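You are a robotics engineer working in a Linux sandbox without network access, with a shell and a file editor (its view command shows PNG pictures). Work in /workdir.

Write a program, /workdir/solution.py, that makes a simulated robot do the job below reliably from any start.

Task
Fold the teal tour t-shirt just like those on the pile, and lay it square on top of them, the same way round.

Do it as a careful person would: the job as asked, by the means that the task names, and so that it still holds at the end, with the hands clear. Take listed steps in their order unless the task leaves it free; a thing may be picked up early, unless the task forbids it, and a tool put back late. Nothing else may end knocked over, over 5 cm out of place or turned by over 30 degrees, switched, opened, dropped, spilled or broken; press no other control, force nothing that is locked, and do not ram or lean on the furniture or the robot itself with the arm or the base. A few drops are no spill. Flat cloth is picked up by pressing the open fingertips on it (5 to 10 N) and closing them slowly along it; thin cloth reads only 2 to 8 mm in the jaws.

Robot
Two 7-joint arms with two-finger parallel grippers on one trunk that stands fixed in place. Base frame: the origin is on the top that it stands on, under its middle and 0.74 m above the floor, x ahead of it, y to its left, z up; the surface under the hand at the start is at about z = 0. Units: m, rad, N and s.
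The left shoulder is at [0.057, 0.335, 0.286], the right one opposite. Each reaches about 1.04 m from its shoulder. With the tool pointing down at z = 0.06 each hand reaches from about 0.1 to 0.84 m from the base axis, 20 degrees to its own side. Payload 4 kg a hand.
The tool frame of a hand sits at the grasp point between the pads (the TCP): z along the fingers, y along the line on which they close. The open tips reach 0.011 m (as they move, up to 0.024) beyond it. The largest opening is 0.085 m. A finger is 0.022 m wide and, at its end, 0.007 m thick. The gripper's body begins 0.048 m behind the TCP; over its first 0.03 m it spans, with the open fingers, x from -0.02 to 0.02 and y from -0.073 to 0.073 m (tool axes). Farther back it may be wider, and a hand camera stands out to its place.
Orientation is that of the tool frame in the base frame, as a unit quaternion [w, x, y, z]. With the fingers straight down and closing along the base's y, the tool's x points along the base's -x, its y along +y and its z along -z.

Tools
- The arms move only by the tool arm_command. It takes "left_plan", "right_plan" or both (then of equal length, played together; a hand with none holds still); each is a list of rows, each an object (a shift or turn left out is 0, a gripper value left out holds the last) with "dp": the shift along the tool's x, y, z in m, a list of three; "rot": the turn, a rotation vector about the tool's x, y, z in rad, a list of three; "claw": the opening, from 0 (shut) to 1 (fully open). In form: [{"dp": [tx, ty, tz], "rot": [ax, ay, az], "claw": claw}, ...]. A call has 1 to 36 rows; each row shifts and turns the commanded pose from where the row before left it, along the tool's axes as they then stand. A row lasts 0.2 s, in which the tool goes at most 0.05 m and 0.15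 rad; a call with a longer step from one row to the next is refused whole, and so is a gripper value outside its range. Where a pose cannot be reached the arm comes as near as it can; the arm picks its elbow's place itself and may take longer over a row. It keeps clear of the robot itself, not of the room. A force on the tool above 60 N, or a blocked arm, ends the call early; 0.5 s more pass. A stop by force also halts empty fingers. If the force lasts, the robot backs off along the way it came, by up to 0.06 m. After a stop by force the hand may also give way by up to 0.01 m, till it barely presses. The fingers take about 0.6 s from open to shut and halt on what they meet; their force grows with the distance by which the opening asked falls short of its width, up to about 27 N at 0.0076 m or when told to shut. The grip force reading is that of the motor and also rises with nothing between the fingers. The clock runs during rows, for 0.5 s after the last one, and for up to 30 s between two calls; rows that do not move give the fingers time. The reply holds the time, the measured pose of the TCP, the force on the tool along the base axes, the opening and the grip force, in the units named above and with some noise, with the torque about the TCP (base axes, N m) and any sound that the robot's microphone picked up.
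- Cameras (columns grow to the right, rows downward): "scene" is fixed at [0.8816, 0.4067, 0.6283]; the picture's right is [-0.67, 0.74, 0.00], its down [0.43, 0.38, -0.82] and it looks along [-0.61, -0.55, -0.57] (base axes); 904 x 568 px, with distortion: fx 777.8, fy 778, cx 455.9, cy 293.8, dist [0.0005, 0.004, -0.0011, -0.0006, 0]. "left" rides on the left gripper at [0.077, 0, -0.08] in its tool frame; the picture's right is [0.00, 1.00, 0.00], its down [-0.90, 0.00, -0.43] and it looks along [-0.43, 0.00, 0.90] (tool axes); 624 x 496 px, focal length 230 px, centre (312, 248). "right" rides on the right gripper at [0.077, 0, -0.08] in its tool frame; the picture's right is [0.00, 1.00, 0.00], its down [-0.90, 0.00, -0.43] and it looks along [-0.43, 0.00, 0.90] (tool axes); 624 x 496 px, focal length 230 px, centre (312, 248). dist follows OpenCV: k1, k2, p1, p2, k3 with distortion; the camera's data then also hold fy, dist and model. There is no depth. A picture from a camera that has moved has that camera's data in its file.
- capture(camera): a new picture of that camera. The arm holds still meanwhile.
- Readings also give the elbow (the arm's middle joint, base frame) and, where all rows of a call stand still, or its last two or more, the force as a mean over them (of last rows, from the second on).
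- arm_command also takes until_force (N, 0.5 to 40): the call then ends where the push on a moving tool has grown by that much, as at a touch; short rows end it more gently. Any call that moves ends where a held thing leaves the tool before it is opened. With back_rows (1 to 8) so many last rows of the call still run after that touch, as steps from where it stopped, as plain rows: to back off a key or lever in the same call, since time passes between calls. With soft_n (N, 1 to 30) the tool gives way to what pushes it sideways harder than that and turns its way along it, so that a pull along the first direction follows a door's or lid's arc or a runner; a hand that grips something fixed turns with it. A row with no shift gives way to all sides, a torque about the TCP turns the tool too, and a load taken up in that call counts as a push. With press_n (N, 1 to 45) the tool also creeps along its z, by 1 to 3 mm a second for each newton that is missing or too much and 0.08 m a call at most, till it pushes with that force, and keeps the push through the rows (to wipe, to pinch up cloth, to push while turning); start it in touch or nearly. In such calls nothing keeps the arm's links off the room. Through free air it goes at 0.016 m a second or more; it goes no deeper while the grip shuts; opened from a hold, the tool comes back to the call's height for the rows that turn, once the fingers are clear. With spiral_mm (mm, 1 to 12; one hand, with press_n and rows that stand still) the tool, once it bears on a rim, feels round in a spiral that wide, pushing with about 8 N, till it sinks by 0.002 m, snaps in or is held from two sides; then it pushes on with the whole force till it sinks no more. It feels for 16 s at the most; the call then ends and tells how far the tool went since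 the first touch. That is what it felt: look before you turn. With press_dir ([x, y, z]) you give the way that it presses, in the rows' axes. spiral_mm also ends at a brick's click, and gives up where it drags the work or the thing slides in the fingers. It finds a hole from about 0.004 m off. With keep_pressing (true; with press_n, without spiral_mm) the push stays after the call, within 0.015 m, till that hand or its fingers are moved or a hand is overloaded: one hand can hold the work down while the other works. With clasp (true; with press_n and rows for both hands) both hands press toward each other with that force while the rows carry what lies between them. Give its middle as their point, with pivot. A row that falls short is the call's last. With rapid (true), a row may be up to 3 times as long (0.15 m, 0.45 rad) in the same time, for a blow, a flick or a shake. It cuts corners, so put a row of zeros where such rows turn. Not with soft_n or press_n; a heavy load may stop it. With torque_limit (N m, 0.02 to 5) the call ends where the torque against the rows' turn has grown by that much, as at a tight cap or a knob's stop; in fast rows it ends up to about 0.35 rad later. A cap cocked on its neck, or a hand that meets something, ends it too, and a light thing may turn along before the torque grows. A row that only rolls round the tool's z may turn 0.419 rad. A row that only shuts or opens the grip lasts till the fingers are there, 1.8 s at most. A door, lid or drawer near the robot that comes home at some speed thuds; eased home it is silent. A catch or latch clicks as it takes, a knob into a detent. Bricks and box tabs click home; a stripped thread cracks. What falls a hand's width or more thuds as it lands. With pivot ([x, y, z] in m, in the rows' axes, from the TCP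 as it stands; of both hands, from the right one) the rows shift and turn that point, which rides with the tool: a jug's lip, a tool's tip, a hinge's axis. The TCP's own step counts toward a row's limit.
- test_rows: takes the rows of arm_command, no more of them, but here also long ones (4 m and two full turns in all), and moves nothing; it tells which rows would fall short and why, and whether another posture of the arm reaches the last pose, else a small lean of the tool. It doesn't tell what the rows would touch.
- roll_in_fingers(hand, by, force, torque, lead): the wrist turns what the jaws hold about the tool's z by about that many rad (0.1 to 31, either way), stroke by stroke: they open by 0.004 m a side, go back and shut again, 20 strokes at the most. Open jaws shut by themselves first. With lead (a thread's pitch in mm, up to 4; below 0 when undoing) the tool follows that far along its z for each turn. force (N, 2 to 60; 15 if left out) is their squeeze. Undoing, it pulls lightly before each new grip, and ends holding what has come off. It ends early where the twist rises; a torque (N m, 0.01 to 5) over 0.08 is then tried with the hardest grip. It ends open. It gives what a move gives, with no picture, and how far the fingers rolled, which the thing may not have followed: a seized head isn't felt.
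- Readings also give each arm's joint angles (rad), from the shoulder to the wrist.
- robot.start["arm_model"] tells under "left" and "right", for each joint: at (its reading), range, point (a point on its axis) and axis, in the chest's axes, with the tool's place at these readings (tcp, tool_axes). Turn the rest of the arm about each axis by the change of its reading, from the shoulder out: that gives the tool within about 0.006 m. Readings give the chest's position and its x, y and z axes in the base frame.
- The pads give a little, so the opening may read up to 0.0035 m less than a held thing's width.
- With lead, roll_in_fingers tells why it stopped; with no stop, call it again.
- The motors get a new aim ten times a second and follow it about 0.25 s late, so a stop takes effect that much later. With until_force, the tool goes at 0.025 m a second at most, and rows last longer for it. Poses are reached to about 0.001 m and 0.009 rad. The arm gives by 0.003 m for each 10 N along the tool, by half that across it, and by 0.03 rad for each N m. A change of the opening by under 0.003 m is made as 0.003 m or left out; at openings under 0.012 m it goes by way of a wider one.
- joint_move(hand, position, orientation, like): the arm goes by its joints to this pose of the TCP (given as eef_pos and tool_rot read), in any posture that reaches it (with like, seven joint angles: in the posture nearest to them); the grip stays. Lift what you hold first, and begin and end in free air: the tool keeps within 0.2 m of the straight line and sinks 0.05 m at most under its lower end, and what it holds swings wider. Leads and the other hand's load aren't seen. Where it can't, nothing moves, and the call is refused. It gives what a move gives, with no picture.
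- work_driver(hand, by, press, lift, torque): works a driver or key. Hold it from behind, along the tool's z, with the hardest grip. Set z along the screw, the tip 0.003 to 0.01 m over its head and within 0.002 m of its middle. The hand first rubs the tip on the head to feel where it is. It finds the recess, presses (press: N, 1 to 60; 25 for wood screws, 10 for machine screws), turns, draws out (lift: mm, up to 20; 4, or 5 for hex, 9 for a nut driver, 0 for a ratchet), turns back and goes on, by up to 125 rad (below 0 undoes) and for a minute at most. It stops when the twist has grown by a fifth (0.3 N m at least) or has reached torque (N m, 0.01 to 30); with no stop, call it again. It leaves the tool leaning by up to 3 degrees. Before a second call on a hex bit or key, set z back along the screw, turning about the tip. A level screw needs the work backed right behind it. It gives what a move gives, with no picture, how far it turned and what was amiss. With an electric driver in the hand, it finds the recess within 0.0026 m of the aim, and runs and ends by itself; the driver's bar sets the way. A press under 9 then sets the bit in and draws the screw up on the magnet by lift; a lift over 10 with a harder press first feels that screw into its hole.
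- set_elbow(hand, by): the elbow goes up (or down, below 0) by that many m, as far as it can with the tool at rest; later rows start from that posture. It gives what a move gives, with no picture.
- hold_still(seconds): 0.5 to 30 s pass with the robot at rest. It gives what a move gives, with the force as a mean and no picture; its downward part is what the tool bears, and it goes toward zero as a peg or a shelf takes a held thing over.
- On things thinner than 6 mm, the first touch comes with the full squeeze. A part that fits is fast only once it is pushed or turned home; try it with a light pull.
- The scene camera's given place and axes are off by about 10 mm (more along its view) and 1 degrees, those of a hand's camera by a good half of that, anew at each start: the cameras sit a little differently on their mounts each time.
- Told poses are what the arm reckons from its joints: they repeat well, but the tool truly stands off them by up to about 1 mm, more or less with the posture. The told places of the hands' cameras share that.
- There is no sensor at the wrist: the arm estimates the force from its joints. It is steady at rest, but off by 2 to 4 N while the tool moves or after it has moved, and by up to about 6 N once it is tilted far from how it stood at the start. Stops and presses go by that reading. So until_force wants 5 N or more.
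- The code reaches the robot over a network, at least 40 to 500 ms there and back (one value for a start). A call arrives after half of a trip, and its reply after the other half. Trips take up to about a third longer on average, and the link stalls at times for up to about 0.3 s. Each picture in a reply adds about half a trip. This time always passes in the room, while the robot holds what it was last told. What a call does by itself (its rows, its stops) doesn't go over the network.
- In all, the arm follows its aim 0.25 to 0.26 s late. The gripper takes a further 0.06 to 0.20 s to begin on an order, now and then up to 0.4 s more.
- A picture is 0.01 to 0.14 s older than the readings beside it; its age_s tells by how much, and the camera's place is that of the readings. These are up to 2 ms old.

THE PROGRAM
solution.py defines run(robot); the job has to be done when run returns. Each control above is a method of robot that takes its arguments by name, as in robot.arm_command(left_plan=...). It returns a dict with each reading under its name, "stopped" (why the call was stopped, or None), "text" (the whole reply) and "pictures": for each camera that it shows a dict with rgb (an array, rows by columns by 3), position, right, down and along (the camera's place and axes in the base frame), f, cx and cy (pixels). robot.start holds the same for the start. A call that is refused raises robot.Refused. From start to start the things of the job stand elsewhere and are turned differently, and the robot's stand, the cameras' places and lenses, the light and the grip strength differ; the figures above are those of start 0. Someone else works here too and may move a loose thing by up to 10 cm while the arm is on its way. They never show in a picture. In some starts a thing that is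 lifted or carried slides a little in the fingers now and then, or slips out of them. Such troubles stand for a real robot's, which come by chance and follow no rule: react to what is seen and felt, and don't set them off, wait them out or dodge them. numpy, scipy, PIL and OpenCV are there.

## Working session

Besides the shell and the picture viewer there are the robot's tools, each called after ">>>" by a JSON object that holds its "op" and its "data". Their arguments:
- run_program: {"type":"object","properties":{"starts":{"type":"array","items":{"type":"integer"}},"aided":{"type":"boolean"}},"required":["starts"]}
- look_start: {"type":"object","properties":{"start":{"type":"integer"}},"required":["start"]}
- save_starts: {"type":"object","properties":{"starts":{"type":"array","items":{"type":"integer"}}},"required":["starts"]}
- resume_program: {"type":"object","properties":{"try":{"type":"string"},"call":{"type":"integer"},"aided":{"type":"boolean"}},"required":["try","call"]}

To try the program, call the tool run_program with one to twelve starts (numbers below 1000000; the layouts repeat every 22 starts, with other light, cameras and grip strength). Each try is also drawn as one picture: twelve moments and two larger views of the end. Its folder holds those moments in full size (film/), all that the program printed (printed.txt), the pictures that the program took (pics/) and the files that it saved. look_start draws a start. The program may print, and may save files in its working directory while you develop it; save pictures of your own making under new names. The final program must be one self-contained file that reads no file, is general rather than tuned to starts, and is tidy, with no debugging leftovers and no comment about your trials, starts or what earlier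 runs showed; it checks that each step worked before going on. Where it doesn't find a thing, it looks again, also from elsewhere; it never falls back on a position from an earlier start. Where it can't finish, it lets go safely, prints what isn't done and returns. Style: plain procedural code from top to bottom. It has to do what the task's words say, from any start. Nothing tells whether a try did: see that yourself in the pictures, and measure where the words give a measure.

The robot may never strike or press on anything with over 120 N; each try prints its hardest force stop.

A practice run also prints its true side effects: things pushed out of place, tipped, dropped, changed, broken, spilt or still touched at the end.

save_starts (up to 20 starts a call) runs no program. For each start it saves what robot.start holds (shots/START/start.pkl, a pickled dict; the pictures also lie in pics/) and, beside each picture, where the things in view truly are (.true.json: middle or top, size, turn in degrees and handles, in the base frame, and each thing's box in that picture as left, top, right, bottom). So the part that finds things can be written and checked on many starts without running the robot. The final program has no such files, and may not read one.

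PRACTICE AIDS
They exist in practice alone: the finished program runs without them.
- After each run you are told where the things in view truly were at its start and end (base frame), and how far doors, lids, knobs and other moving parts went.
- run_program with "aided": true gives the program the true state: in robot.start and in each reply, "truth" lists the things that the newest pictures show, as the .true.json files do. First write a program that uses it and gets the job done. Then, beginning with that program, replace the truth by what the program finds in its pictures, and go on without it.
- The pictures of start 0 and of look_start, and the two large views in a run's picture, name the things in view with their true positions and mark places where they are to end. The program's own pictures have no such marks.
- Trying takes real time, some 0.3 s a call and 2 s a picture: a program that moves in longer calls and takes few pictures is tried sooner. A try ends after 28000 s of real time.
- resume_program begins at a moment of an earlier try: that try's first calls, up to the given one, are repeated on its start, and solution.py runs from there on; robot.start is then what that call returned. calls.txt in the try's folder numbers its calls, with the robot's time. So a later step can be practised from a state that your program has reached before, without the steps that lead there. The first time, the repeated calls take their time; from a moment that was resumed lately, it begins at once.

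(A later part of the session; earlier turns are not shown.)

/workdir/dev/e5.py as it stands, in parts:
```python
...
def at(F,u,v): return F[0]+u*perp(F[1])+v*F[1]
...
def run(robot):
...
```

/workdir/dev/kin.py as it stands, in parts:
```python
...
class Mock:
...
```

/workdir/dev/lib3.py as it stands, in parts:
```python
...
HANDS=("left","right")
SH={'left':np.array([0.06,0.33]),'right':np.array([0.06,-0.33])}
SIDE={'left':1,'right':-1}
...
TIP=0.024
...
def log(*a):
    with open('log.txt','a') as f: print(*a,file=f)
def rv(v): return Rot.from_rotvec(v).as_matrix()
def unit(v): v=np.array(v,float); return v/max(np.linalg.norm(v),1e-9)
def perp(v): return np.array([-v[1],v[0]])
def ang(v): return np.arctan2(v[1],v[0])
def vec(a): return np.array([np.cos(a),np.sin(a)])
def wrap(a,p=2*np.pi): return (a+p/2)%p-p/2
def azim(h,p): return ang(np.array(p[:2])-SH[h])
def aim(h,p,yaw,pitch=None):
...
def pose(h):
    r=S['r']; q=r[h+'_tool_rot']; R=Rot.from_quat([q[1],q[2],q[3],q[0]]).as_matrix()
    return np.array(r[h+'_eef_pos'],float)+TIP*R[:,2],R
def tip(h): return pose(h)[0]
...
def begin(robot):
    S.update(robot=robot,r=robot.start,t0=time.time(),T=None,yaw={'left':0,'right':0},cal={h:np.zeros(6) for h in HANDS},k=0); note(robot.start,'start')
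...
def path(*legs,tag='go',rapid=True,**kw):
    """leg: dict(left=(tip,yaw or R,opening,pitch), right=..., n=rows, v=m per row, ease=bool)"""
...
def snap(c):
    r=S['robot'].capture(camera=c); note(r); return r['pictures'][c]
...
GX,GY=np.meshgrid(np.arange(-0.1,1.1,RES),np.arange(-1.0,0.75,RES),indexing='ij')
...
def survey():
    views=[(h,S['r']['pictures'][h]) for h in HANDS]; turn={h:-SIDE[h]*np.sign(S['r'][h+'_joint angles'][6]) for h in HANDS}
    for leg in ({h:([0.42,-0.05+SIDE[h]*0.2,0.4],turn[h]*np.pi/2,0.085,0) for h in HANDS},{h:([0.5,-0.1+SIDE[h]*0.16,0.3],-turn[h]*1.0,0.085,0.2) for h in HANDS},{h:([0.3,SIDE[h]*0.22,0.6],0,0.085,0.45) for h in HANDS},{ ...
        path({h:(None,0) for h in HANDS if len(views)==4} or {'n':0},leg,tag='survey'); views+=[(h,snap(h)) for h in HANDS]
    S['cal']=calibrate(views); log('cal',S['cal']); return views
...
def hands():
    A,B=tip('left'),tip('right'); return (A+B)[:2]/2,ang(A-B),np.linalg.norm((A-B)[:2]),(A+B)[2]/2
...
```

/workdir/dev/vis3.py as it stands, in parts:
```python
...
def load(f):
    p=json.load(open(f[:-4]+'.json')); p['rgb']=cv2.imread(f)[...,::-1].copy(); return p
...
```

View /workdir/pics/s.png

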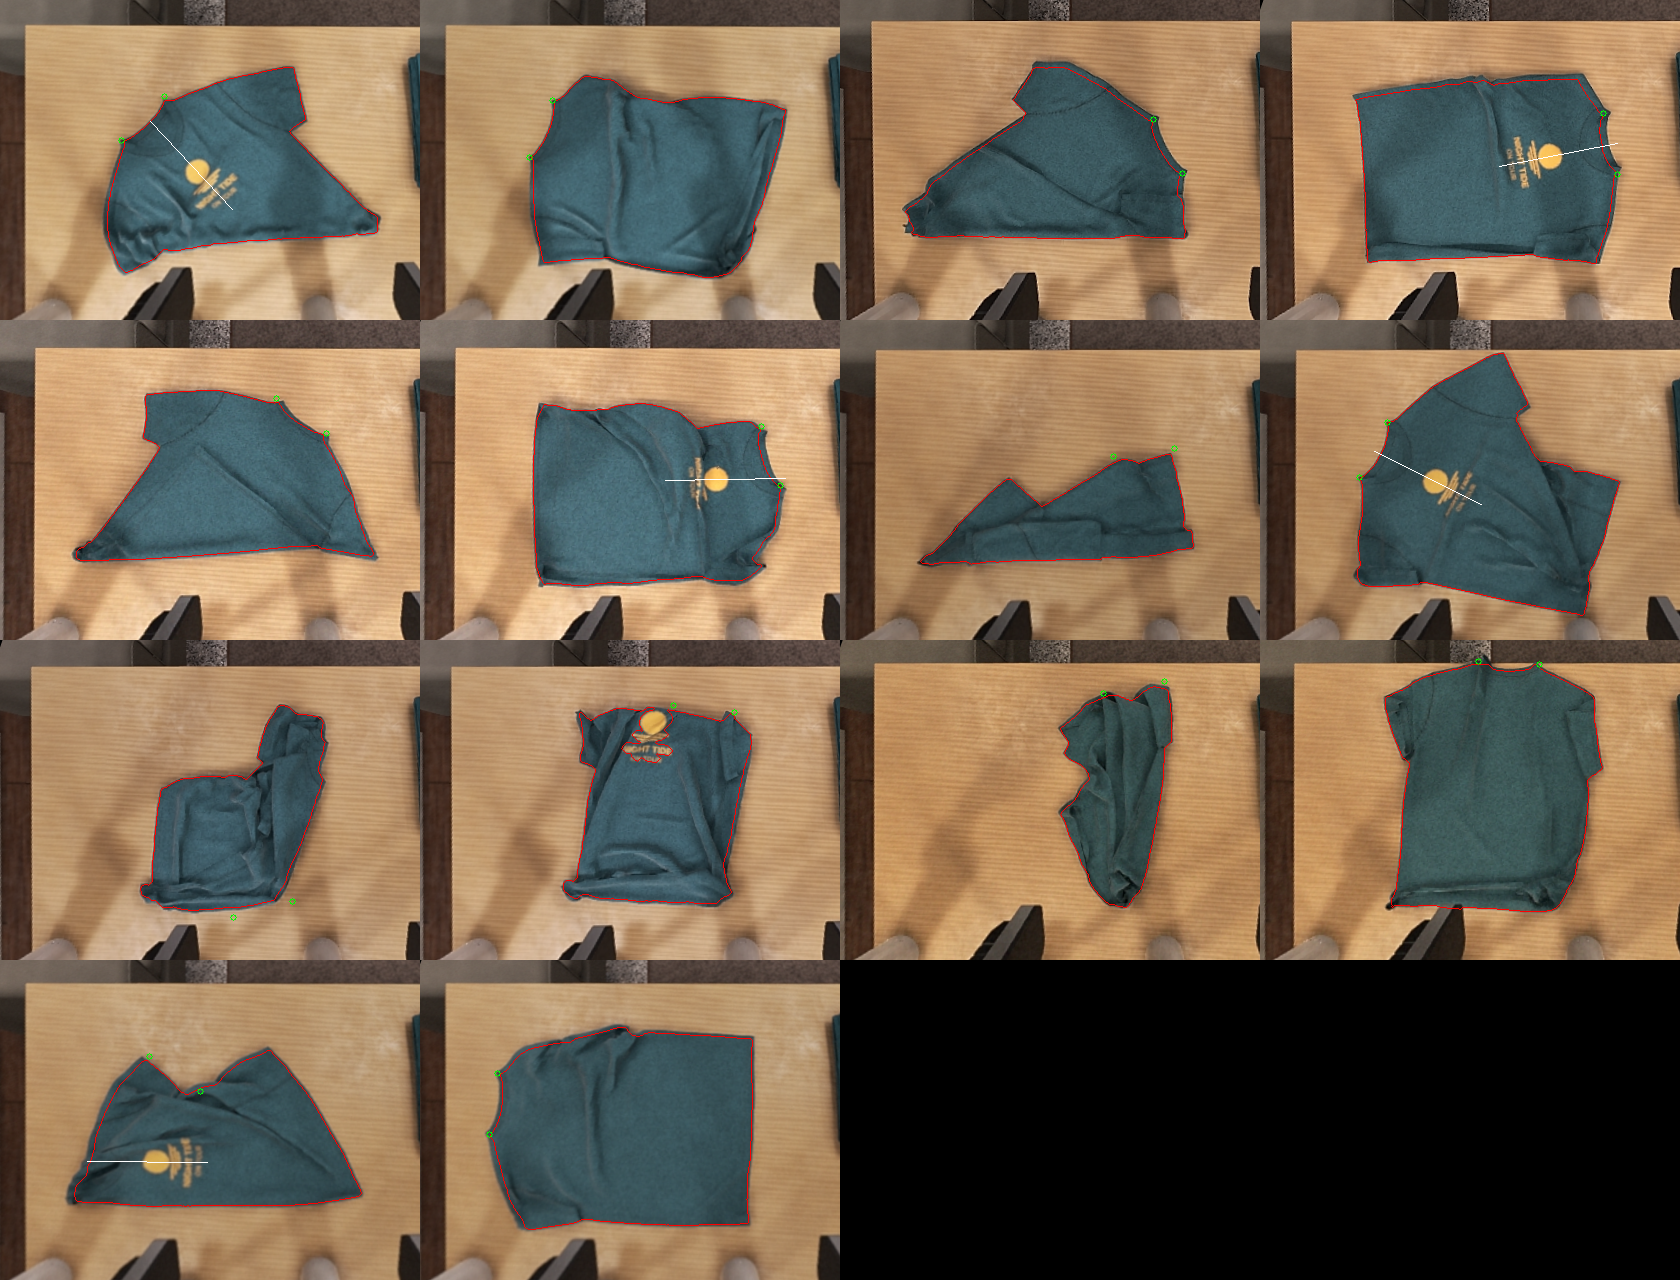

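```bash
cd /workdir; cat > dev/mock5.py <<'E'
import sys,os; sys.path[:0]=['/workdir','/workdir/dev']
os.makedirs('/tmp/m',exist_ok=True); os.chdir('/tmp/m')
import kin, solution as s, numpy as np, cv2
S=s.S; st={}
HALF=[(0,0.021),(0.04,0.017),(0.062,0.009),(0.077,0),(0.206,0.066),(0.361,0.189),(0.268,0.305),(0.23,0.286),(0.233,0.665)]
def setmask(P):
    m=np.zeros(s.GX.shape,np.uint8); cv2.fillPoly(m,[np.int32(((np.array(P)-s.G0)/s.RES)[:,::-1].round())],1); return m>0
ol=s.look
def look(name,hs=s.HANDS,at=None):
    s.cloth=lambda ims:(mask(name,at),None); ol(name,hs,at); print('  look',name,'t=%.0f'%m.t)
def mask(name,at):
    if name=='heap': return setmask([(0.5,-0.5),(0.7,-0.5),(0.7,-0.3),(0.5,-0.3)])
    if name=='end':
        a=np.array(list(at.values())[0][:2])+[0.1,0]; a[1]*=0.85; return setmask([a+[0.06,0],a+[-0.06,0],(0.45,0)])
    F=st['F']; P=HALF+[(-u,v) for u,v in HALF[::-1]]; k=setmask([s.at(F,*p) for p in P]); U,V=(s.G-F[0])@s.perp(F[1]),(s.G-F[0])@F[1]
    if name=='diag': k&=(s.G-st['end'])@st['n']>-0.02
    if name in('half','e1','mid','byfold','bycollar'): st['short']=True
    if name in('full','side'): st['short']=False; st['narrow']=False
    if name=='jap': st['narrow']=True
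    if st.get('short'): k&=V<0.36
    if st.get('narrow'): k&=abs(U)<0.14
    S['T']['neck']=list(s.at(F,0,0.02))+[0]; return k
s.look=look; s.find_print=lambda im,m:st['F']; s.calibrate=lambda v:S['cal']
op=s.pinch
def pinch(spots,*a,**k):
    r=op(spots,*a,**k); st['a']=s.hands(); return True
s.pinch=pinch; olay=s.lay
def lay(end,a1,n,*a,**k):
    olay(end,a1,n,*a,**k); st['end'],st['n']=end,n
    if 'F' not in st:
        sg=st['hand']; A,B=end+sg*0.37*s.vec(a1),end-sg*0.37*s.vec(a1); e=s.unit(A-B); d=0.62*e-0.785*n; l=0.785*e+0.62*n
        st['F']=(A-0.22*l-0.65*d,s.unit(d)); return
    c,a0=st['a'][:2]; R=s.rv([0,0,a1-a0])[:2,:2]; st['F']=(end+R@(st['F'][0]-c),R@st['F'][1])
s.lay=lay; on=s.note
def note(r,tag=''):
    if m.flag: print('     in',tag,[r[h+'_joint angles'] for h in s.HANDS],[np.round(r[h+'_eef_pos'],2) for h in s.HANDS]); m.flag=False
    return on(r,tag)
s.note=note; ost=s.stretch
def stretch(most,force=6):
    return 0.74 if most>0.15 else 0.6 if most>0.08 else 0.37
s.stretch=stretch; od=s.diag_lay
def diag_lay():
    S['T']['own_corners']=[[9,9,9]]*4; S['T']['own_corners'][st['h']]=list(s.tip('left')); od()
s.diag_lay=diag_lay
for v in map(int,sys.argv[2:]):
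    m=kin.Mock(21); m.flag=False; m.variant=v; m.truth=[m.truth[0]]; m.start['truth']=m.truth; st.clear(); st['hand']=1; st['h']=int(sys.argv[1]); print('=====',v); s.run(m)
E
sed -i "s/path({h:(None,0) for h in HANDS if len(views)==4} or {'n':0},leg,tag='survey')/path(*[{h:(None,0) for h in HANDS}]*(len(views)==4),leg,tag='survey')/" dev/lib3.py; cat dev/lib3.py dev/e5.py > solution.py
timeout 550 python3 dev/mock5.py 1 0 3 4 7 8 10 2>&1 | cut -c1-220
```

```text
===== 0
  look heap t=11
  look end t=27
  look end t=42
  look diag t=64
  look half t=86
   !!!!  {'left': array([0., 0.]), 'right': array([0.249, 0.585])} gap 0.19 low 0.34 post 0.03
     in look/10 [[1.01, 0.01, 0.49, 1.16, -0.01, 1.82, -0.52], [-0.88, 0.84, 3.05, 1.92, 0.75, 2.04, -1.95]] [array([0.36, 0.15, 0.52]), array([ 0.21, -0.27,  0.48])]
  look jap t=108
   !!!!  {'left': array([0.   , 0.001]), 'right': array([0.227, 0.74 ])} gap 0.26 low 0.07 post 0.25
     in over/8 [[0.82, 0.65, 0.38, 2.04, -0.64, 0.41, -2.47], [0.48, 1.67, 3.05, 0.42, 3.05, 2.04, -1.1]] [array([0.43, 0.1 , 0.04]), array([ 0.65, -0.01,  0.04])]
   !!!!  {'left': array([0., 0.]), 'right': array([0.041, 0.085])} gap 0.26 low 0.23 post 0.28
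     in pinch/10 [[0.8, 0.67, 0.35, 2.05, -0.65, 0.37, -2.48], [0.48, 1.7, 3.05, 0.46, 3.05, 2.04, -1.09]] [array([0.43, 0.1 , 0.03]), array([ 0.65, -0.01,  0.03])]
   !!!!  {'left': array([0.   , 0.001]), 'right': array([0.447, 1.004])} gap 0.22 low 0.20 post 0.10
     in hoist/7 [[1.6, 0.64, 1.45, 0.99, -0.7, 1.96, -3.02], [0.19, 0.14, 3.05, 0.03, 3.05, 2.03, -0.88]] [array([ 0.32, -0.07,  0.42]), array([ 0.4 , -0.24,  0.85])]
   !!!!  {'left': array([0.008, 0.027]), 'right': array([0.397, 1.086])} gap 0.14 low 0.64 post 0.13
     in carry/15 [[2.02, 0.42, 1.41, 1.38, -0.42, 1.68, -2.99], [-2.93, 0.12, 3.01, 1.71, -0.02, 1.56, -1.16]] [array([ 0.23, -0.03,  0.39]), array([ 0.3 , -0.21,  0.39])]
  look byfold t=129
  look bycollar t=148
variant 0
===== 3
  look heap t=11
  look end t=27
  look end t=42
  look diag t=64
  look half t=86
   !!!!  {'left': array([0., 0.]), 'right': array([0.249, 0.585])} gap 0.19 low 0.34 post 0.03
     in look/10 [[1.01, 0.01, 0.49, 1.16, -0.01, 1.82, -0.52], [-0.88, 0.84, 3.05, 1.92, 0.75, 2.04, -1.95]] [array([0.36, 0.15, 0.52]), array([ 0.21, -0.27,  0.48])]
  look jap t=108
   !!!!  {'left': array([0., 0.]), 'right': array([0.206, 1.035])} gap 0.43 low 0.04 post 0.27
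     in over/8 [[0.64, 1.23, 0.51, 0.66, -0.64, 1.37, -1.25], [-0.83, 2.2, 3.05, 2.53, 1.31, 2.04, -3.05]] [array([ 0.64, -0.04,  0.04]), array([ 0.39, -0.34,  0.2 ])]
   !!!!  {'left': array([0., 0.]), 'right': array([0.216, 1.008])} gap 0.48 low 0.04 post 0.31
     in pinch/15 [[0.63, 1.24, 0.44, 0.66, -0.58, 1.34, -1.28], [-0.83, 2.2, 3.05, 2.53, 1.29, 2.04, -3.05]] [array([ 0.64, -0.04,  0.03]), array([ 0.38, -0.34,  0.2 ])]
   !!!!  {'left': array([0., 0.]), 'right': array([0.126, 1.125])} gap 0.35 low 0.04 post 0.27
     in hoist/11 [[0.9, 0.25, 0.58, 0.81, -0.19, 1.9, -1.39], [-2.94, 0.34, 2.95, 1.31, -0.16, 1.98, -2.65]] [array([0.43, 0.1 , 0.55]), array([ 0.19, -0.18,  0.55])]
   !!!!  {'left': array([0., 0.]), 'right': array([0.004, 0.014])} gap 0.37 low 0.66 post 0.27
     in carry/14 [[0.67, 0.46, 0.5, 0.62, -0.31, 1.61, -1.43], [-3.05, -0.04, 3.05, 1.05, 0.01, 1.9, -2.25]] [array([0.6 , 0.05, 0.54]), array([ 0.39, -0.25,  0.55])]
   !!!!  {'left': array([0., 0.]), 'right': array([0.053, 0.115])} gap 0.33 low 0.35 post 0.23
     in lay/19 [[0.61, 1.11, 0.34, 0.88, -0.32, 1.19, -1.4], [-3.05, -0.6, 3.05, 2.08, -0.03, 0.45, -2.11]] [array([0.65, 0.02, 0.04]), array([ 0.43, -0.23,  0.04])]
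   !!!!  {'left': array([0., 0.]), 'right': array([0.021, 0.047])} gap 0.32 low 0.35 post 0.32
     in open/5 [[0.59, 1.12, 0.33, 0.69, -0.3, 1.37, -1.44], [-3.05, -0.51, 3.05, 1.99, -0.08, 0.63, -2.04]] [array([0.66, 0.01, 0.09]), array([ 0.45, -0.22,  0.1 ])]
  look jap t=131
   !!!!  {'left': array([0., 0.]), 'right': array([0., 0.])} gap 0.18 low 0.35 post 0.10
     in hoist/7 [[1.62, 0.64, 1.55, 1.07, -0.7, 1.95, -3.01], [-2.98, -0.48, 2.8, 0.87, 0.16, 1.81, -0.94]] [array([ 0.33, -0.04,  0.42]), array([ 0.52, -0.15,  0.42])]
   !!!!  {'left': array([0.   , 0.001]), 'right': array([0.   , 0.001])} gap 0.18 low 0.62 post 0.10
     in carry/14 [[2.08, 0.38, 1.45, 1.43, -0.38, 1.66, -2.6], [-3.0, 0.13, 3.0, 1.71, -0.02, 1.56, -1.5]] [array([ 0.23, -0.02,  0.39]), array([ 0.3 , -0.23,  0.39])]
  look byfold t=151
variant 3
===== 4
  look heap t=11
  look end t=27
  look end t=42
  look diag t=64
  look side t=84
  look jap t=105
   !!!!  {'left': array([0., 0.]), 'right': array([0., 0.])} gap 0.25 low 0.34 post 0.08
     in over/9 [[1.52, 0.82, 0.89, 2.01, -1.0, 0.64, -2.84], [0.01, 1.15, -0.88, 1.2, 0.72, 1.22, -1.17]] [array([ 0.35, -0.01,  0.04]), array([ 0.57, -0.08,  0.04])]
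   !!!!  {'left': array([0., 0.]), 'right': array([0., 0.])} gap 0.26 low 0.33 post 0.09
     in pinch/10 [[1.5, 0.83, 0.85, 2.01, -1.02, 0.61, -2.84], [0.03, 1.14, -0.82, 1.21, 0.68, 1.18, -1.13]] [array([ 0.35, -0.01,  0.03]), array([ 0.57, -0.08,  0.03])]
   !!!!  {'left': array([0.054, 0.196]), 'right': array([0., 0.])} gap 0.20 low 0.35 post 0.04
     in hoist/7 [[1.75, 0.95, 2.11, 1.16, -1.34, 2.04, -3.05], [-0.35, 0.49, -0.98, 0.94, 0.42, 1.88, -0.75]] [array([ 0.29, -0.15,  0.42]), array([ 0.51, -0.27,  0.45])]
   !!!!  {'left': array([0.047, 0.169]), 'right': array([0.   , 0.001])} gap 0.22 low 0.54 post 0.04
     in carry/14 [[2.18, 0.56, 1.8, 1.38, -0.57, 1.85, -2.61], [-0.69, -0.25, -0.73, 1.65, -0.17, 1.67, -1.09]] [array([ 0.2 , -0.02,  0.41]), array([ 0.28, -0.24,  0.41])]
   !!!!  {'left': array([0., 0.]), 'right': array([0.   , 0.001])} gap 0.23 low 0.35 post 0.09
     in lay/14 [[0.93, 1.04, 1.0, 1.5, -0.93, 1.13, -1.84], [0.08, 1.09, -0.66, 1.11, 0.64, 1.13, -1.77]] [array([0.56, 0.11, 0.04]), array([ 0.64, -0.11,  0.04])]
   !!!!  {'left': array([0.263, 0.658]), 'right': array([0., 0.])} gap 0.24 low 0.35 post 0.25
     in look/10 [[-0.53, 0.93, 3.05, 1.95, 0.83, 2.04, -2.22], [-0.98, -0.1, -1.03, 1.21, -0.13, 1.84, -0.09]] [array([0.22, 0.23, 0.48]), array([ 0.36, -0.25,  0.52])]
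  look mid t=126
   !!!!  {'left': array([0.083, 0.351]), 'right': array([0., 0.])} gap 0.24 low 0.34 post 0.22
     in over/7 [[-2.36, -0.6, 3.0, 2.17, 0.14, 0.24, -2.96], [-0.19, 0.65, -0.6, 2.26, 0.57, 0.38, -2.06]] [array([ 0.28, -0.  ,  0.04]), array([ 0.35, -0.21,  0.04])]
  look e1 t=149
variant 4
===== 7
  look heap t=11
  look end t=27
  look end t=42
  look diag t=64
  look side t=85
  look jap t=106
   !!!!  {'left': array([0.011, 0.037]), 'right': array([0.002, 0.005])} gap 0.15 low 0.32 post 0.19
     in over/9 [[1.01, 1.48, 0.71, 0.04, -0.82, 1.34, -0.68], [-0.48, 0.72, -0.94, 2.53, 1.15, 0.65, 1.35]] [array([ 0.48, -0.38,  0.04]), array([ 0.25, -0.31,  0.04])]
   !!!!  {'left': array([0., 0.]), 'right': array([0.   , 0.001])} gap 0.08 low 0.32 post 0.17
     in hoist/12 [[1.2, 0.45, 1.16, 0.61, -0.82, 1.3, -0.2], [-0.44, 0.21, -1.91, 0.66, 0.59, 1.95, 1.79]] [array([ 0.54, -0.13,  0.69]), array([ 0.31, -0.08,  0.7 ])]
   !!!!  {'left': array([0.   , 0.001]), 'right': array([0.066, 0.239])} gap 0.18 low 0.62 post 0.22
     in carry/14 [[1.03, 0.4, 1.22, 0.63, -0.74, 1.55, -1.51], [-0.48, 0.67, -2.43, 1.2, 1.36, 2.04, 3.05]] [array([0.57, 0.03, 0.65]), array([ 0.46, -0.2 ,  0.61])]
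   !!!!  {'left': array([0.   , 0.001]), 'right': array([0.064, 0.232])} gap 0.24 low 0.35 post 0.17
     in lay/24 [[0.89, 1.08, 0.8, 1.2, -0.76, 1.16, -1.3], [-0.45, 1.39, -1.54, 1.78, 1.4, 1.51, 3.03]] [array([0.59, 0.02, 0.04]), array([ 0.5 , -0.21,  0.04])]
  look e1 t=130
  look e1 t=153
variant 7
===== 8
  look heap t=11
  look end t=27
  look end t=42
  look diag t=64
   !!!!  {'left': array([0., 0.]), 'right': array([0., 0.])} gap 0.11 low 0.35 post 0.15
     in open/5 [[1.33, 0.88, -0.06, 1.23, 0.05, 1.04, -0.6], [-0.2, 0.67, -0.2, 1.7, 0.17, 0.79, 0.07]] [array([ 0.18, -0.25,  0.09]), array([ 0.54, -0.36,  0.09])]
   !!!!  {'left': array([0., 0.]), 'right': array([0., 0.])} gap 0.11 low 0.50 post 0.13
     in look/6 [[0.88, 0.02, 0.35, 1.15, -0.01, 1.82, -0.53], [-0.11, -0.06, -0.32, 1.22, -0.03, 1.83, -0.22]] [array([0.36, 0.15, 0.52]), array([ 0.36, -0.25,  0.52])]
  look full t=85
  look jap t=107
   !!!!  {'left': array([0., 0.]), 'right': array([0., 0.])} gap 0.21 low 0.34 post 0.05
     in over/8 [[1.8, 0.97, 1.0, 1.75, -1.02, 0.85, -2.91], [0.16, 0.67, 0.12, 1.94, -0.27, 0.67, -0.44]] [array([ 0.27, -0.15,  0.04]), array([ 0.44, -0.27,  0.04])]
   !!!!  {'left': array([0., 0.]), 'right': array([0., 0.])} gap 0.22 low 0.33 post 0.04
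     in pinch/10 [[1.78, 0.98, 0.97, 1.76, -1.02, 0.82, -2.92], [0.15, 0.7, 0.1, 1.94, -0.27, 0.64, -0.43]] [array([ 0.27, -0.15,  0.03]), array([ 0.44, -0.27,  0.03])]
   !!!!  {'left': array([0., 0.]), 'right': array([0., 0.])} gap 0.16 low 0.34 post 0.04
     in hoist/12 [[1.57, 0.17, 1.44, 0.63, -0.46, 1.84, -3.0], [0.61, 0.25, 0.27, 0.6, -0.14, 1.46, -1.03]] [array([0.4 , 0.07, 0.7 ]), array([ 0.57, -0.07,  0.7 ])]
   !!!!  {'left': array([0.255, 0.665]), 'right': array([0., 0.])} gap 0.21 low 0.33 post 0.04
     in look/12 [[-0.5, 0.92, 3.05, 1.98, 0.83, 2.04, -2.27], [0.44, -0.07, 0.17, 1.24, 0.02, 1.83, -0.27]] [array([0.21, 0.22, 0.48]), array([ 0.36, -0.25,  0.52])]
  look e1 t=130
   !!!!  {'left': array([0.076, 0.351]), 'right': array([0., 0.])} gap 0.24 low 0.34 post 0.23
     in over/7 [[-2.42, -0.61, 2.99, 2.15, 0.12, 0.26, -2.87], [0.28, 0.58, 0.03, 2.2, -0.43, 0.41, -1.07]] [array([0.3 , 0.  , 0.04]), array([ 0.37, -0.2 ,  0.04])]
  look e1 t=153
variant 8
===== 10
  look heap t=11
  look end t=27
  look end t=42
  look diag t=64
  look e1 t=87
   !!!!  {'left': array([0., 0.]), 'right': array([0., 0.])} gap 0.11 low 0.35 post 0.16
     in open/5 [[1.31, 0.88, -0.1, 1.23, 0.09, 1.04, -0.61], [-0.25, 0.68, -0.26, 1.7, 0.23, 0.79, 0.04]] [array([ 0.18, -0.25,  0.09]), array([ 0.54, -0.36,  0.09])]
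   !!!!  {'left': array([0., 0.]), 'right': array([0., 0.])} gap 0.11 low 0.50 post 0.13
     in look/6 [[0.84, 0.02, 0.31, 1.15, -0.01, 1.82, -0.53], [-0.19, -0.06, -0.39, 1.22, -0.03, 1.83, -0.21]] [array([0.36, 0.15, 0.52]), array([ 0.36, -0.25,  0.52])]
  look full t=108
  look jap t=129
   !!!!  {'left': array([0., 0.]), 'right': array([0., 0.])} gap 0.25 low 0.34 post 0.08
     in over/9 [[1.52, 0.82, 0.9, 2.01, -1.0, 0.65, -2.83], [0.23, 1.0, -0.34, 1.22, 0.21, 1.08, -0.86]] [array([ 0.35, -0.01,  0.04]), array([ 0.57, -0.08,  0.04])]
   !!!!  {'left': array([0., 0.]), 'right': array([0., 0.])} gap 0.26 low 0.33 post 0.09
     in pinch/10 [[1.5, 0.83, 0.86, 2.01, -1.02, 0.62, -2.83], [0.24, 1.01, -0.32, 1.22, 0.19, 1.06, -0.83]] [array([ 0.35, -0.01,  0.03]), array([ 0.57, -0.08,  0.03])]
   !!!!  {'left': array([0.054, 0.195]), 'right': array([0., 0.])} gap 0.17 low 0.35 post 0.04
     in hoist/7 [[1.75, 0.95, 2.11, 1.16, -1.34, 2.04, -3.05], [-0.05, 0.37, -0.31, 0.96, 0.12, 1.83, -0.52]] [array([ 0.29, -0.15,  0.42]), array([ 0.51, -0.27,  0.45])]
   !!!!  {'left': array([0.047, 0.169]), 'right': array([0., 0.])} gap 0.21 low 0.54 post 0.04
     in carry/14 [[2.18, 0.56, 1.8, 1.38, -0.57, 1.85, -2.61], [-0.01, -0.18, -0.28, 1.67, -0.05, 1.65, -1.32]] [array([ 0.2 , -0.02,  0.41]), array([ 0.28, -0.24,  0.41])]
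   !!!!  {'left': array([0., 0.]), 'right': array([0., 0.])} gap 0.24 low 0.35 post 0.09
     in lay/14 [[0.93, 1.04, 1.0, 1.5, -0.93, 1.13, -1.83], [0.25, 1.0, -0.23, 1.13, 0.22, 1.04, -1.54]] [array([0.56, 0.11, 0.04]), array([ 0.64, -0.11,  0.04])]
   !!!!  {'left': array([0.263, 0.658]), 'right': array([0.   , 0.001])} gap 0.24 low 0.35 post 0.25
     in look/10 [[-0.53, 0.93, 3.05, 1.95, 0.83, 2.04, -2.22], [-0.25, -0.06, -0.44, 1.22, -0.04, 1.83, -0.21]] [array([0.22, 0.23, 0.48]), array([ 0.36, -0.25,  0.52])]
  look mid t=150
variant 10
```

```bash
cd /workdir; head -c 1500 runs/007_start219/calls.txt; echo; grep -A1 -E "^(start|turn|look|over|lay1|lay2|lift2|open)" runs/007_start153/log.txt | grep -v "^--" | cut -c1-170 | paste - - | sed 's/wall [0-9]* //; s/F\[[^]]*\]//g; s/g0\.[0-9]*//g' | head -40; python3 -c "
import pickle,numpy as np
s=pickle.load(open('shots/21/start.pkl','rb')); m=s['arm_model']['right']
for k,v in m.items(): print(k,np.round(v,3).tolist())"
```

```text
1 3.8 s arm_command
2 4.6 s arm_command
3 4.7 s capture
4 5.0 s capture
5 7.8 s arm_command
6 15.1 s arm_command
7 21.9 s arm_command
8 23.5 s arm_command
9 26.7 s arm_command
10 26.8 s capture
11 27.1 s capture
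12 30.4 s arm_command
13 37.7 s arm_command
14 45.8 s arm_command
15 48.3 s arm_command
16 51.5 s arm_command
17 51.6 s capture
18 51.8 s capture
19 55.1 s arm_command
20 62.6 s arm_command
21 65.9 s arm_command
22 68.9 s arm_command
23 69.0 s capture
24 69.2 s capture
25 72.8 s arm_command
26 75.1 s arm_command
27 77.3 s arm_command
28 77.5 s capture
29 77.7 s capture
30 80.5 s arm_command
31 87.7 s arm_command
32 91.0 s arm_command
33 94.2 s arm_command
34 94.3 s capture
35 94.5 s capture
36 98.0 s arm_command
37 99.8 s arm_command
38 102.2 s arm_command
39 102.3 s capture
40 102.5 s capture

start t 0.0  | l [0.455, -0.065, 0.382]   | r [0.384, -0.48, 0.367]  	     Q [0.69, 0.66, -0.26, 0.7, 0.16, 1.8, 2.28] [0.01, 0.1, 0.51, 1.57, -0.05, 1.48, -2.64]
turn/8 t 4.3  | l [0.419, 0.12, 0.55]   | r [0.42, -0.281, 0.55]  	     Q [0.82, 0.2, 0.43, 0.87, -0.11, 1.89, -0.45] [-0.05, 0.07, -0.21, 1.02, 0.02, 1.86, -0.15]
look/1 t 5.9  | l [0.42, 0.12, 0.55]   | r [0.42, -0.279, 0.55]  	     Q [0.81, 0.2, 0.43, 0.87, -0.11, 1.89, -0.45] [-0.04, 0.07, -0.21, 1.01, 0.02, 1.86, -0.15]
over/6 t 9.0  | l [0.401, 0.55, 0.448]   | r [0.749, -0.397, 0.033]  	     Q [-0.01, 0.28, 0.86, 1.16, -0.22, 1.8, 0.8] [-0.13, 1.18, -0.11, 0.73, 0.1, 1.21, 0.04]
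lay1/32 t 24.1  | l [0.401, 0.55, 0.448]   | r [0.417, 0.242, 0.045]  	     Q [-0.0, 0.28, 0.86, 1.16, -0.22, 1.8, 0.8] [0.93, 1.15, -0.24, 0.79, 0.23, 1.23, -1.13]
open/5 t 25.7  | l [0.401, 0.55, 0.448]   | r [0.417, 0.24, 0.144]  	     Q [-0.0, 0.28, 0.86, 1.16, -0.22, 1.8, 0.8] [0.92, 1.05, -0.28, 0.69, 0.24, 1.42, -1.12]
look/5 t 28.1  | l [0.421, 0.118, 0.549]   | r [0.418, -0.28, 0.55]  	     Q [0.83, 0.2, 0.45, 0.87, -0.12, 1.9, -0.45] [0.06, 0.06, -0.08, 1.03, 0.0, 1.86, -0.14]
over/6 t 31.2  | l [0.402, 0.552, 0.448]   | r [0.469, -0.268, 0.035]  	     Q [-0.03, 0.28, 0.83, 1.15, -0.22, 1.79, 0.79] [-0.2, 0.74, -0.51, 1.95, 0.62, 0.62, 0.95]
lay1/30 t 45.8  | l [0.402, 0.552, 0.449]   | r [0.42, 0.24, 0.041]  	     Q [-0.03, 0.28, 0.83, 1.15, -0.21, 1.79, 0.79] [0.88, 1.17, -0.4, 0.79, 0.39, 1.24, 0.49]
open/5 t 47.5  | l [0.402, 0.552, 0.449]   | r [0.422, 0.239, 0.138]  	     Q [-0.03, 0.28, 0.83, 1.15, -0.22, 1.8, 0.79] [0.89, 1.08, -0.4, 0.67, 0.36, 1.44, 0.52]
look/5 t 50.0  | l [0.419, 0.118, 0.548]   | r [0.419, -0.28, 0.551]  	     Q [0.81, 0.2, 0.42, 0.88, -0.11, 1.89, -0.45] [0.13, 0.06, -0.0, 1.02, -0.0, 1.86, -0.14]
over/5 t 53.0  | l [0.467, 0.257, 0.035]   | r [0.391, -0.334, 0.034]  	     Q [0.46, 0.69, 0.4, 1.97, -0.47, 0.58, -0.66] [-0.08, 0.57, -0.09, 2.23, 0.16, 0.35, 1.02]
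lift2/7 t 63.7  | l [0.602, 0.221, 0.596]   | r [0.6, -0.358, 0.595]  	     Q [0.45, 0.29, 0.49, 0.73, -0.23, 1.58, -1.14] [-0.15, 0.28, -0.19, 0.73, 0.1, 1.59, 1.3]
lay2/14 t 71.8  | l [0.28, 0.293, 0.035]   | r [0.28, -0.432, 0.036]  	     Q [0.4, 0.56, 0.31, 2.39, -0.35, 0.44, -0.84] [-0.52, 0.54, -0.11, 2.38, 0.16, 0.37, 1.55]
open/5 t 73.6  | l [0.28, 0.293, 0.134]   | r [0.282, -0.432, 0.135]  	     Q [0.57, 0.26, 0.49, 2.29, -0.13, 0.83, -1.05] [-0.59, 0.24, -0.19, 2.26, 0.07, 0.77, 1.62]
look/4 t 76.2  | l [0.42, 0.118, 0.55]   | r [0.42, -0.282, 0.55]  	     Q [0.77, 0.2, 0.36, 0.87, -0.09, 1.89, -0.46] [-0.12, 0.07, -0.28, 1.01, 0.02, 1.87, -0.14]
over/6 t 79.4  | l [0.317, 0.286, 0.034]   | r [0.641, -0.059, 0.034]  	     Q [0.37, 0.55, 0.28, 2.37, -0.4, 0.37, 0.21] [0.32, 1.08, -0.29, 1.01, 0.28, 1.09, -0.48]
lift2/9 t 90.8  | l [0.604, 0.156, 0.694]   | r [0.602, -0.299, 0.696]  	     Q [0.57, 0.19, 0.4, 0.73, -0.15, 1.34, 0.47] [-0.03, 0.16, -0.12, 0.74, 0.04, 1.39, -0.7]
lay2/14 t 97.3  | l [0.22, 0.192, 0.036]   | r [0.219, -0.33, 0.035]  	     Q [0.9, 0.56, 0.25, 2.39, -0.26, 0.46, 0.28] [-0.06, 0.63, -0.07, 2.38, 0.06, 0.58, -0.7]
open/5 t 99.0  | l [0.22, 0.192, 0.136]   | r [0.219, -0.33, 0.135]  	     Q [1.0, 0.25, 0.35, 2.29, -0.09, 0.86, 0.13] [-0.08, 0.31, -0.09, 2.3, 0.03, 0.97, -0.67]
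look/4 t 101.2  | l [0.422, 0.117, 0.547]   | r [0.424, -0.279, 0.547]  	     Q [0.9, 0.22, 0.56, 0.87, -0.16, 1.9, -0.42] [0.01, 0.08, -0.15, 1.01, 0.02, 1.87, -0.15]
at [-0.221, 0.438, 0.506, 1.409, -0.212, 1.349, -2.409]
range [[-3.054, 3.054], [-2.199, 2.199], [-3.054, 3.054], [0.035, 2.531], [-3.054, 3.054], [-2.042, 2.042], [-3.054, 3.054]]
point [[0.06, -0.33, -0.128], [0.059, -0.335, 0.0], [0.144, -0.361, 0.191], [0.236, -0.376, 0.38], [0.39, -0.507, 0.332], [0.467, -0.576, 0.309], [0.467, -0.576, 0.142]]
axis [[0.0, 0.0, 1.0], [0.219, 0.976, 0.0], [-0.414, 0.093, -0.906], [0.62, 0.758, -0.206], [-0.725, 0.653, 0.22], [0.669, 0.743, -0.0], [0.001, 0.0, 1.0]]Traceback (most recent call last):
  File "<string>", line 4, in <module>
    for k,v in m.items(): print(k,np.round(v,3).tolist())
                                  ~~~~~~~~^^^^^
    return _wrapfunc(a, 'round', decimals=decimals, out=out)
    return _wrapit(obj, method, *args, **kwds)
    result = getattr(arr, method)(*args, **kwds)
numpy._core._exceptions._UFuncOutputCastingError: Cannot cast ufunc 'multiply' output from dtype('float64') to dtype('bool') with casting rule 'same_kind'
```

```bash
cd /workdir; cat >> dev/lib3.py <<'E'
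def posture(h,p,R,yaw):
    w=np.array(p)-0.334*R[:,2]-np.r_[SH[h],0.286]; a=ang(w); r=np.hypot(*w[:2]); d=np.clip(np.hypot(r,w[2]),0.25,0.73)
    q2=np.arctan2(r,w[2])-np.arccos((0.4208**2+d*d-0.3143**2)/(2*0.4208*d)); q4=np.pi-np.arccos((0.4208**2+0.3143**2-d*d)/(2*0.4208*0.3143))
    return [float(v) for v in(-SIDE[h]*a,q2,0,q4,0,np.pi-q2-q4-np.arctan2(R[:2,2]@vec(a),-R[2,2]),-SIDE[h]*wrap(yaw-a))]
def jump(h,p,yaw,pitch=None,R=None):
    R=aim(h,p,yaw,pitch) if R is None else R; q=Rot.from_matrix(R).as_quat(); like=posture(h,p,R,yaw)
    try: note(S['robot'].joint_move(hand=h,position=[float(v) for v in p-TIP*R[:,2]],orientation=[float(q[3]),*map(float,q[:3])],like=like),'jump'); log('     L',np.round(like,2).tolist())
    except S['robot'].Refused as e: log('REFUSED',h,p,yaw,str(e)[:300]); return False
    S['yaw'][h]=yaw; return True
E
cat > dev/e6.py <<'E'
KEYS=[0.6924,0.0092,0.9463,0.9639,1.2625,0.9462,1.1002,0.9063,1.0212,1.2683,1.1127,0.8299]
def home():
    path({h:(tip(h)+[0,0,0.1],pose(h)[1]) for h in HANDS})
    for h in HANDS: jump(h,[0.36,-0.05+SIDE[h]*0.2,0.5],0,0.15)
def run(robot):
    begin(robot); v=int(np.argmin(abs(np.array(KEYS)-robot.start['pictures']['scene']['position'][0]))); log('variant',v)
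    for h in HANDS: jump(h,[0.36,-0.05+SIDE[h]*0.2,0.5],0,0.15)
    if v==0:
        for yl,yr in((0,0),(-1.57,1.57),(1.57,-1.57),(1.57,1.57)):
            for h,y in zip(HANDS,(yl,yr)): jump(h,[0.4,SIDE[h]*0.15,0.2],y)
            for w in(0.24,0.2,0.16):
                r=path({h:([0.4,SIDE[h]*w/2,0.2],None,0.04) for h in HANDS},rapid=False,tag='close %.2f %.1f %.1f'%(w,yl,yr)); log(r['text'][:300])
                if w==0.2: snap('scene')
            path({h:([0.4,SIDE[h]*0.15,0.2],) for h in HANDS},rapid=False)
    if v==1:
        for a in(0.3,0,-0.3):
            for h in HANDS: jump(h,np.r_[np.array([0.4,0])+SIDE[h]*0.16*vec(a),0.2],a)
            for w in(0.25,0.21):
                r=path({h:(np.r_[np.array([0.4,0])+SIDE[h]*w/2*vec(a),0.2],None,0.04) for h in HANDS},rapid=False,tag='line %.2f %.1f'%(w,a)); log(r['text'][:300])
            path({h:(np.r_[np.array([0.4,0])+SIDE[h]*0.125*vec(a),0.65],) for h in HANDS},tag='up'); home()
    if v==2:
        jump('right',[0.4,-0.6,0.4],0); jump('left',[0.35,0,0.2],-0.8)
        for p in([0.25,-0.1,0.2],[0.2,-0.15,0.2],[0.17,-0.2,0.2],[0.15,-0.05,0.2],[0.12,0.08,0.1],[0.2,0.25,0.05],[0.18,0.3,0.05],[0.2,0.3,0.6]):
            r=path({'left':(p,azim('left',p))},rapid=False,tag='post'); log(r['text'][:300])
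        snap('scene')
    if v==3:
        jump('left',[0.3,0.6,0.4],0)
        for y in(2.4,-2.4,1.5): jump('right',[0.35,-0.05,0.15],y)
        path({'right':([0.35,-0.05,0.6],0)},{'right':([0.55,0.1,0.3],-1.5)},{'right':([0.3,-0.3,0.3],1.0)})
        r=note(robot.set_elbow(hand='right',by=0.2),'elbow'); log(r['text'][:300])
        jump('right',[0.45,-0.6,0.4],0); jump('left',[0.4,-0.2,0.3],-1.0)
        for p in([0.4,-0.5,0.3],[0.36,-0.58,0.12],[0.36,-0.63,0.12],[0.36,-0.67,0.12]):
            path({'right':([0.55,-0.85,0.2],-0.8)}); r=path({'left':(p,-1.0)},tag='far'); log(r['text'][:300])
E
cat dev/lib3.py dev/e6.py > solution.py
```

```text
(no output)
```

>>> {"op": "run_program", "data": {"starts": [21,43,65,87]}}

```text
start 21: the program ran to its end; ended at 81 s after 30 calls; force stops 0; side effects: none; picture: runs/012_start21/film.png
truly, at the start (base frame, m): teal tour t-shirt middle [0.622, -0.396, 0.041], its own corners (two of the hem, then the upper outer ends) [[0.484, -0.358, 0.002], [0.621, -0.377, 0.001], [0.539, -0.476, 0.003], [0.549, -0.32, 0.001]], the middle of its top edge [0.762, -0.399, 0.009], 13% lying open; folded tour t-shirt middle [0.536, -0.707, 0.049], turned 94.0 degrees; folded tour t-shirt middle [0.527, -0.709, 0.029], turned 95.0 degrees; folded tour t-shirt middle [0.521, -0.712, 0.009], turned 93.0 degrees
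truly, at the end (base frame, m): teal tour t-shirt middle [0.622, -0.396, 0.041], its own corners (two of the hem, then the upper outer ends) [[0.484, -0.358, 0.002], [0.621, -0.377, 0.001], [0.539, -0.476, 0.003], [0.549, -0.32, 0.001]], the middle of its top edge [0.762, -0.399, 0.009], 13% lying open

start 43: the program ran to its end; ended at 80 s after 26 calls; force stops 0; side effects: none; picture: runs/012_start43/film.png
truly, at the start (base frame, m): teal tour t-shirt middle [0.622, -0.396, 0.041], its own corners (two of the hem, then the upper outer ends) [[0.484, -0.358, 0.002], [0.621, -0.377, 0.001], [0.539, -0.476, 0.003], [0.549, -0.32, 0.001]], the middle of its top edge [0.762, -0.399, 0.009], 13% lying open; folded tour t-shirt middle [0.536, -0.707, 0.049], turned 94.0 degrees; folded tour t-shirt middle [0.527, -0.709, 0.029], turned 95.0 degrees; folded tour t-shirt middle [0.521, -0.712, 0.009], turned 93.0 degrees
truly, at the end (base frame, m): teal tour t-shirt middle [0.622, -0.396, 0.041], its own corners (two of the hem, then the upper outer ends) [[0.484, -0.358, 0.002], [0.621, -0.377, 0.001], [0.539, -0.476, 0.003], [0.549, -0.32, 0.001]], the middle of its top edge [0.762, -0.399, 0.009], 13% lying open

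start 65: the program ran to its end; ended at 39 s after 13 calls; force stops 0; side effects: none; picture: runs/012_start65/film.png
truly, at the start (base frame, m): teal tour t-shirt middle [0.622, -0.396, 0.041], its own corners (two of the hem, then the upper outer ends) [[0.484, -0.358, 0.002], [0.621, -0.377, 0.001], [0.539, -0.476, 0.003], [0.549, -0.32, 0.001]], the middle of its top edge [0.762, -0.399, 0.009], 13% lying open; folded tour t-shirt middle [0.536, -0.707, 0.049], turned 94.0 degrees; folded tour t-shirt middle [0.527, -0.709, 0.029], turned 95.0 degrees; folded tour t-shirt middle [0.521, -0.712, 0.009], turned 93.0 degrees
truly, at the end (base frame, m): teal tour t-shirt middle [0.622, -0.396, 0.041], its own corners (two of the hem, then the upper outer ends) [[0.484, -0.358, 0.002], [0.621, -0.377, 0.001], [0.539, -0.476, 0.003], [0.549, -0.32, 0.001]], the middle of its top edge [0.762, -0.399, 0.009], 13% lying open; folded tour t-shirt middle [0.536, -0.707, 0.049], turned 94.0 degrees; folded tour t-shirt middle [0.527, -0.709, 0.029], turned 95.0 degrees; folded tour t-shirt middle [0.521, -0.712, 0.009], turned 93.0 degrees

start 87: the program ran to its end; ended at 70 s after 18 calls; force stops 0; side effects: none; picture: runs/012_start87/film.png
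truly, at the start (base frame, m): teal tour t-shirt middle [0.622, -0.396, 0.041], its own corners (two of the hem, then the upper outer ends) [[0.484, -0.358, 0.002], [0.621, -0.378, 0.001], [0.539, -0.476, 0.003], [0.549, -0.32, 0.001]], the middle of its top edge [0.762, -0.399, 0.009], 13% lying open; folded tour t-shirt middle [0.536, -0.708, 0.049], turned 94.0 degrees; folded tour t-shirt middle [0.527, -0.709, 0.029], turned 95.0 degrees; folded tour t-shirt middle [0.521, -0.712, 0.009], turned 93.0 degrees
truly, at the end (base frame, m): teal tour t-shirt middle [0.622, -0.396, 0.041], its own corners (two of the hem, then the upper outer ends) [[0.484, -0.358, 0.002], [0.621, -0.378, 0.001], [0.539, -0.476, 0.003], [0.549, -0.32, 0.001]], the middle of its top edge [0.762, -0.399, 0.009], 13% lying open; folded tour t-shirt middle [0.536, -0.708, 0.049], turned 94.0 degrees; folded tour t-shirt middle [0.527, -0.709, 0.029], turned 95.0 degrees; folded tour t-shirt middle [0.521, -0.712, 0.009], turned 93.0 degrees
```

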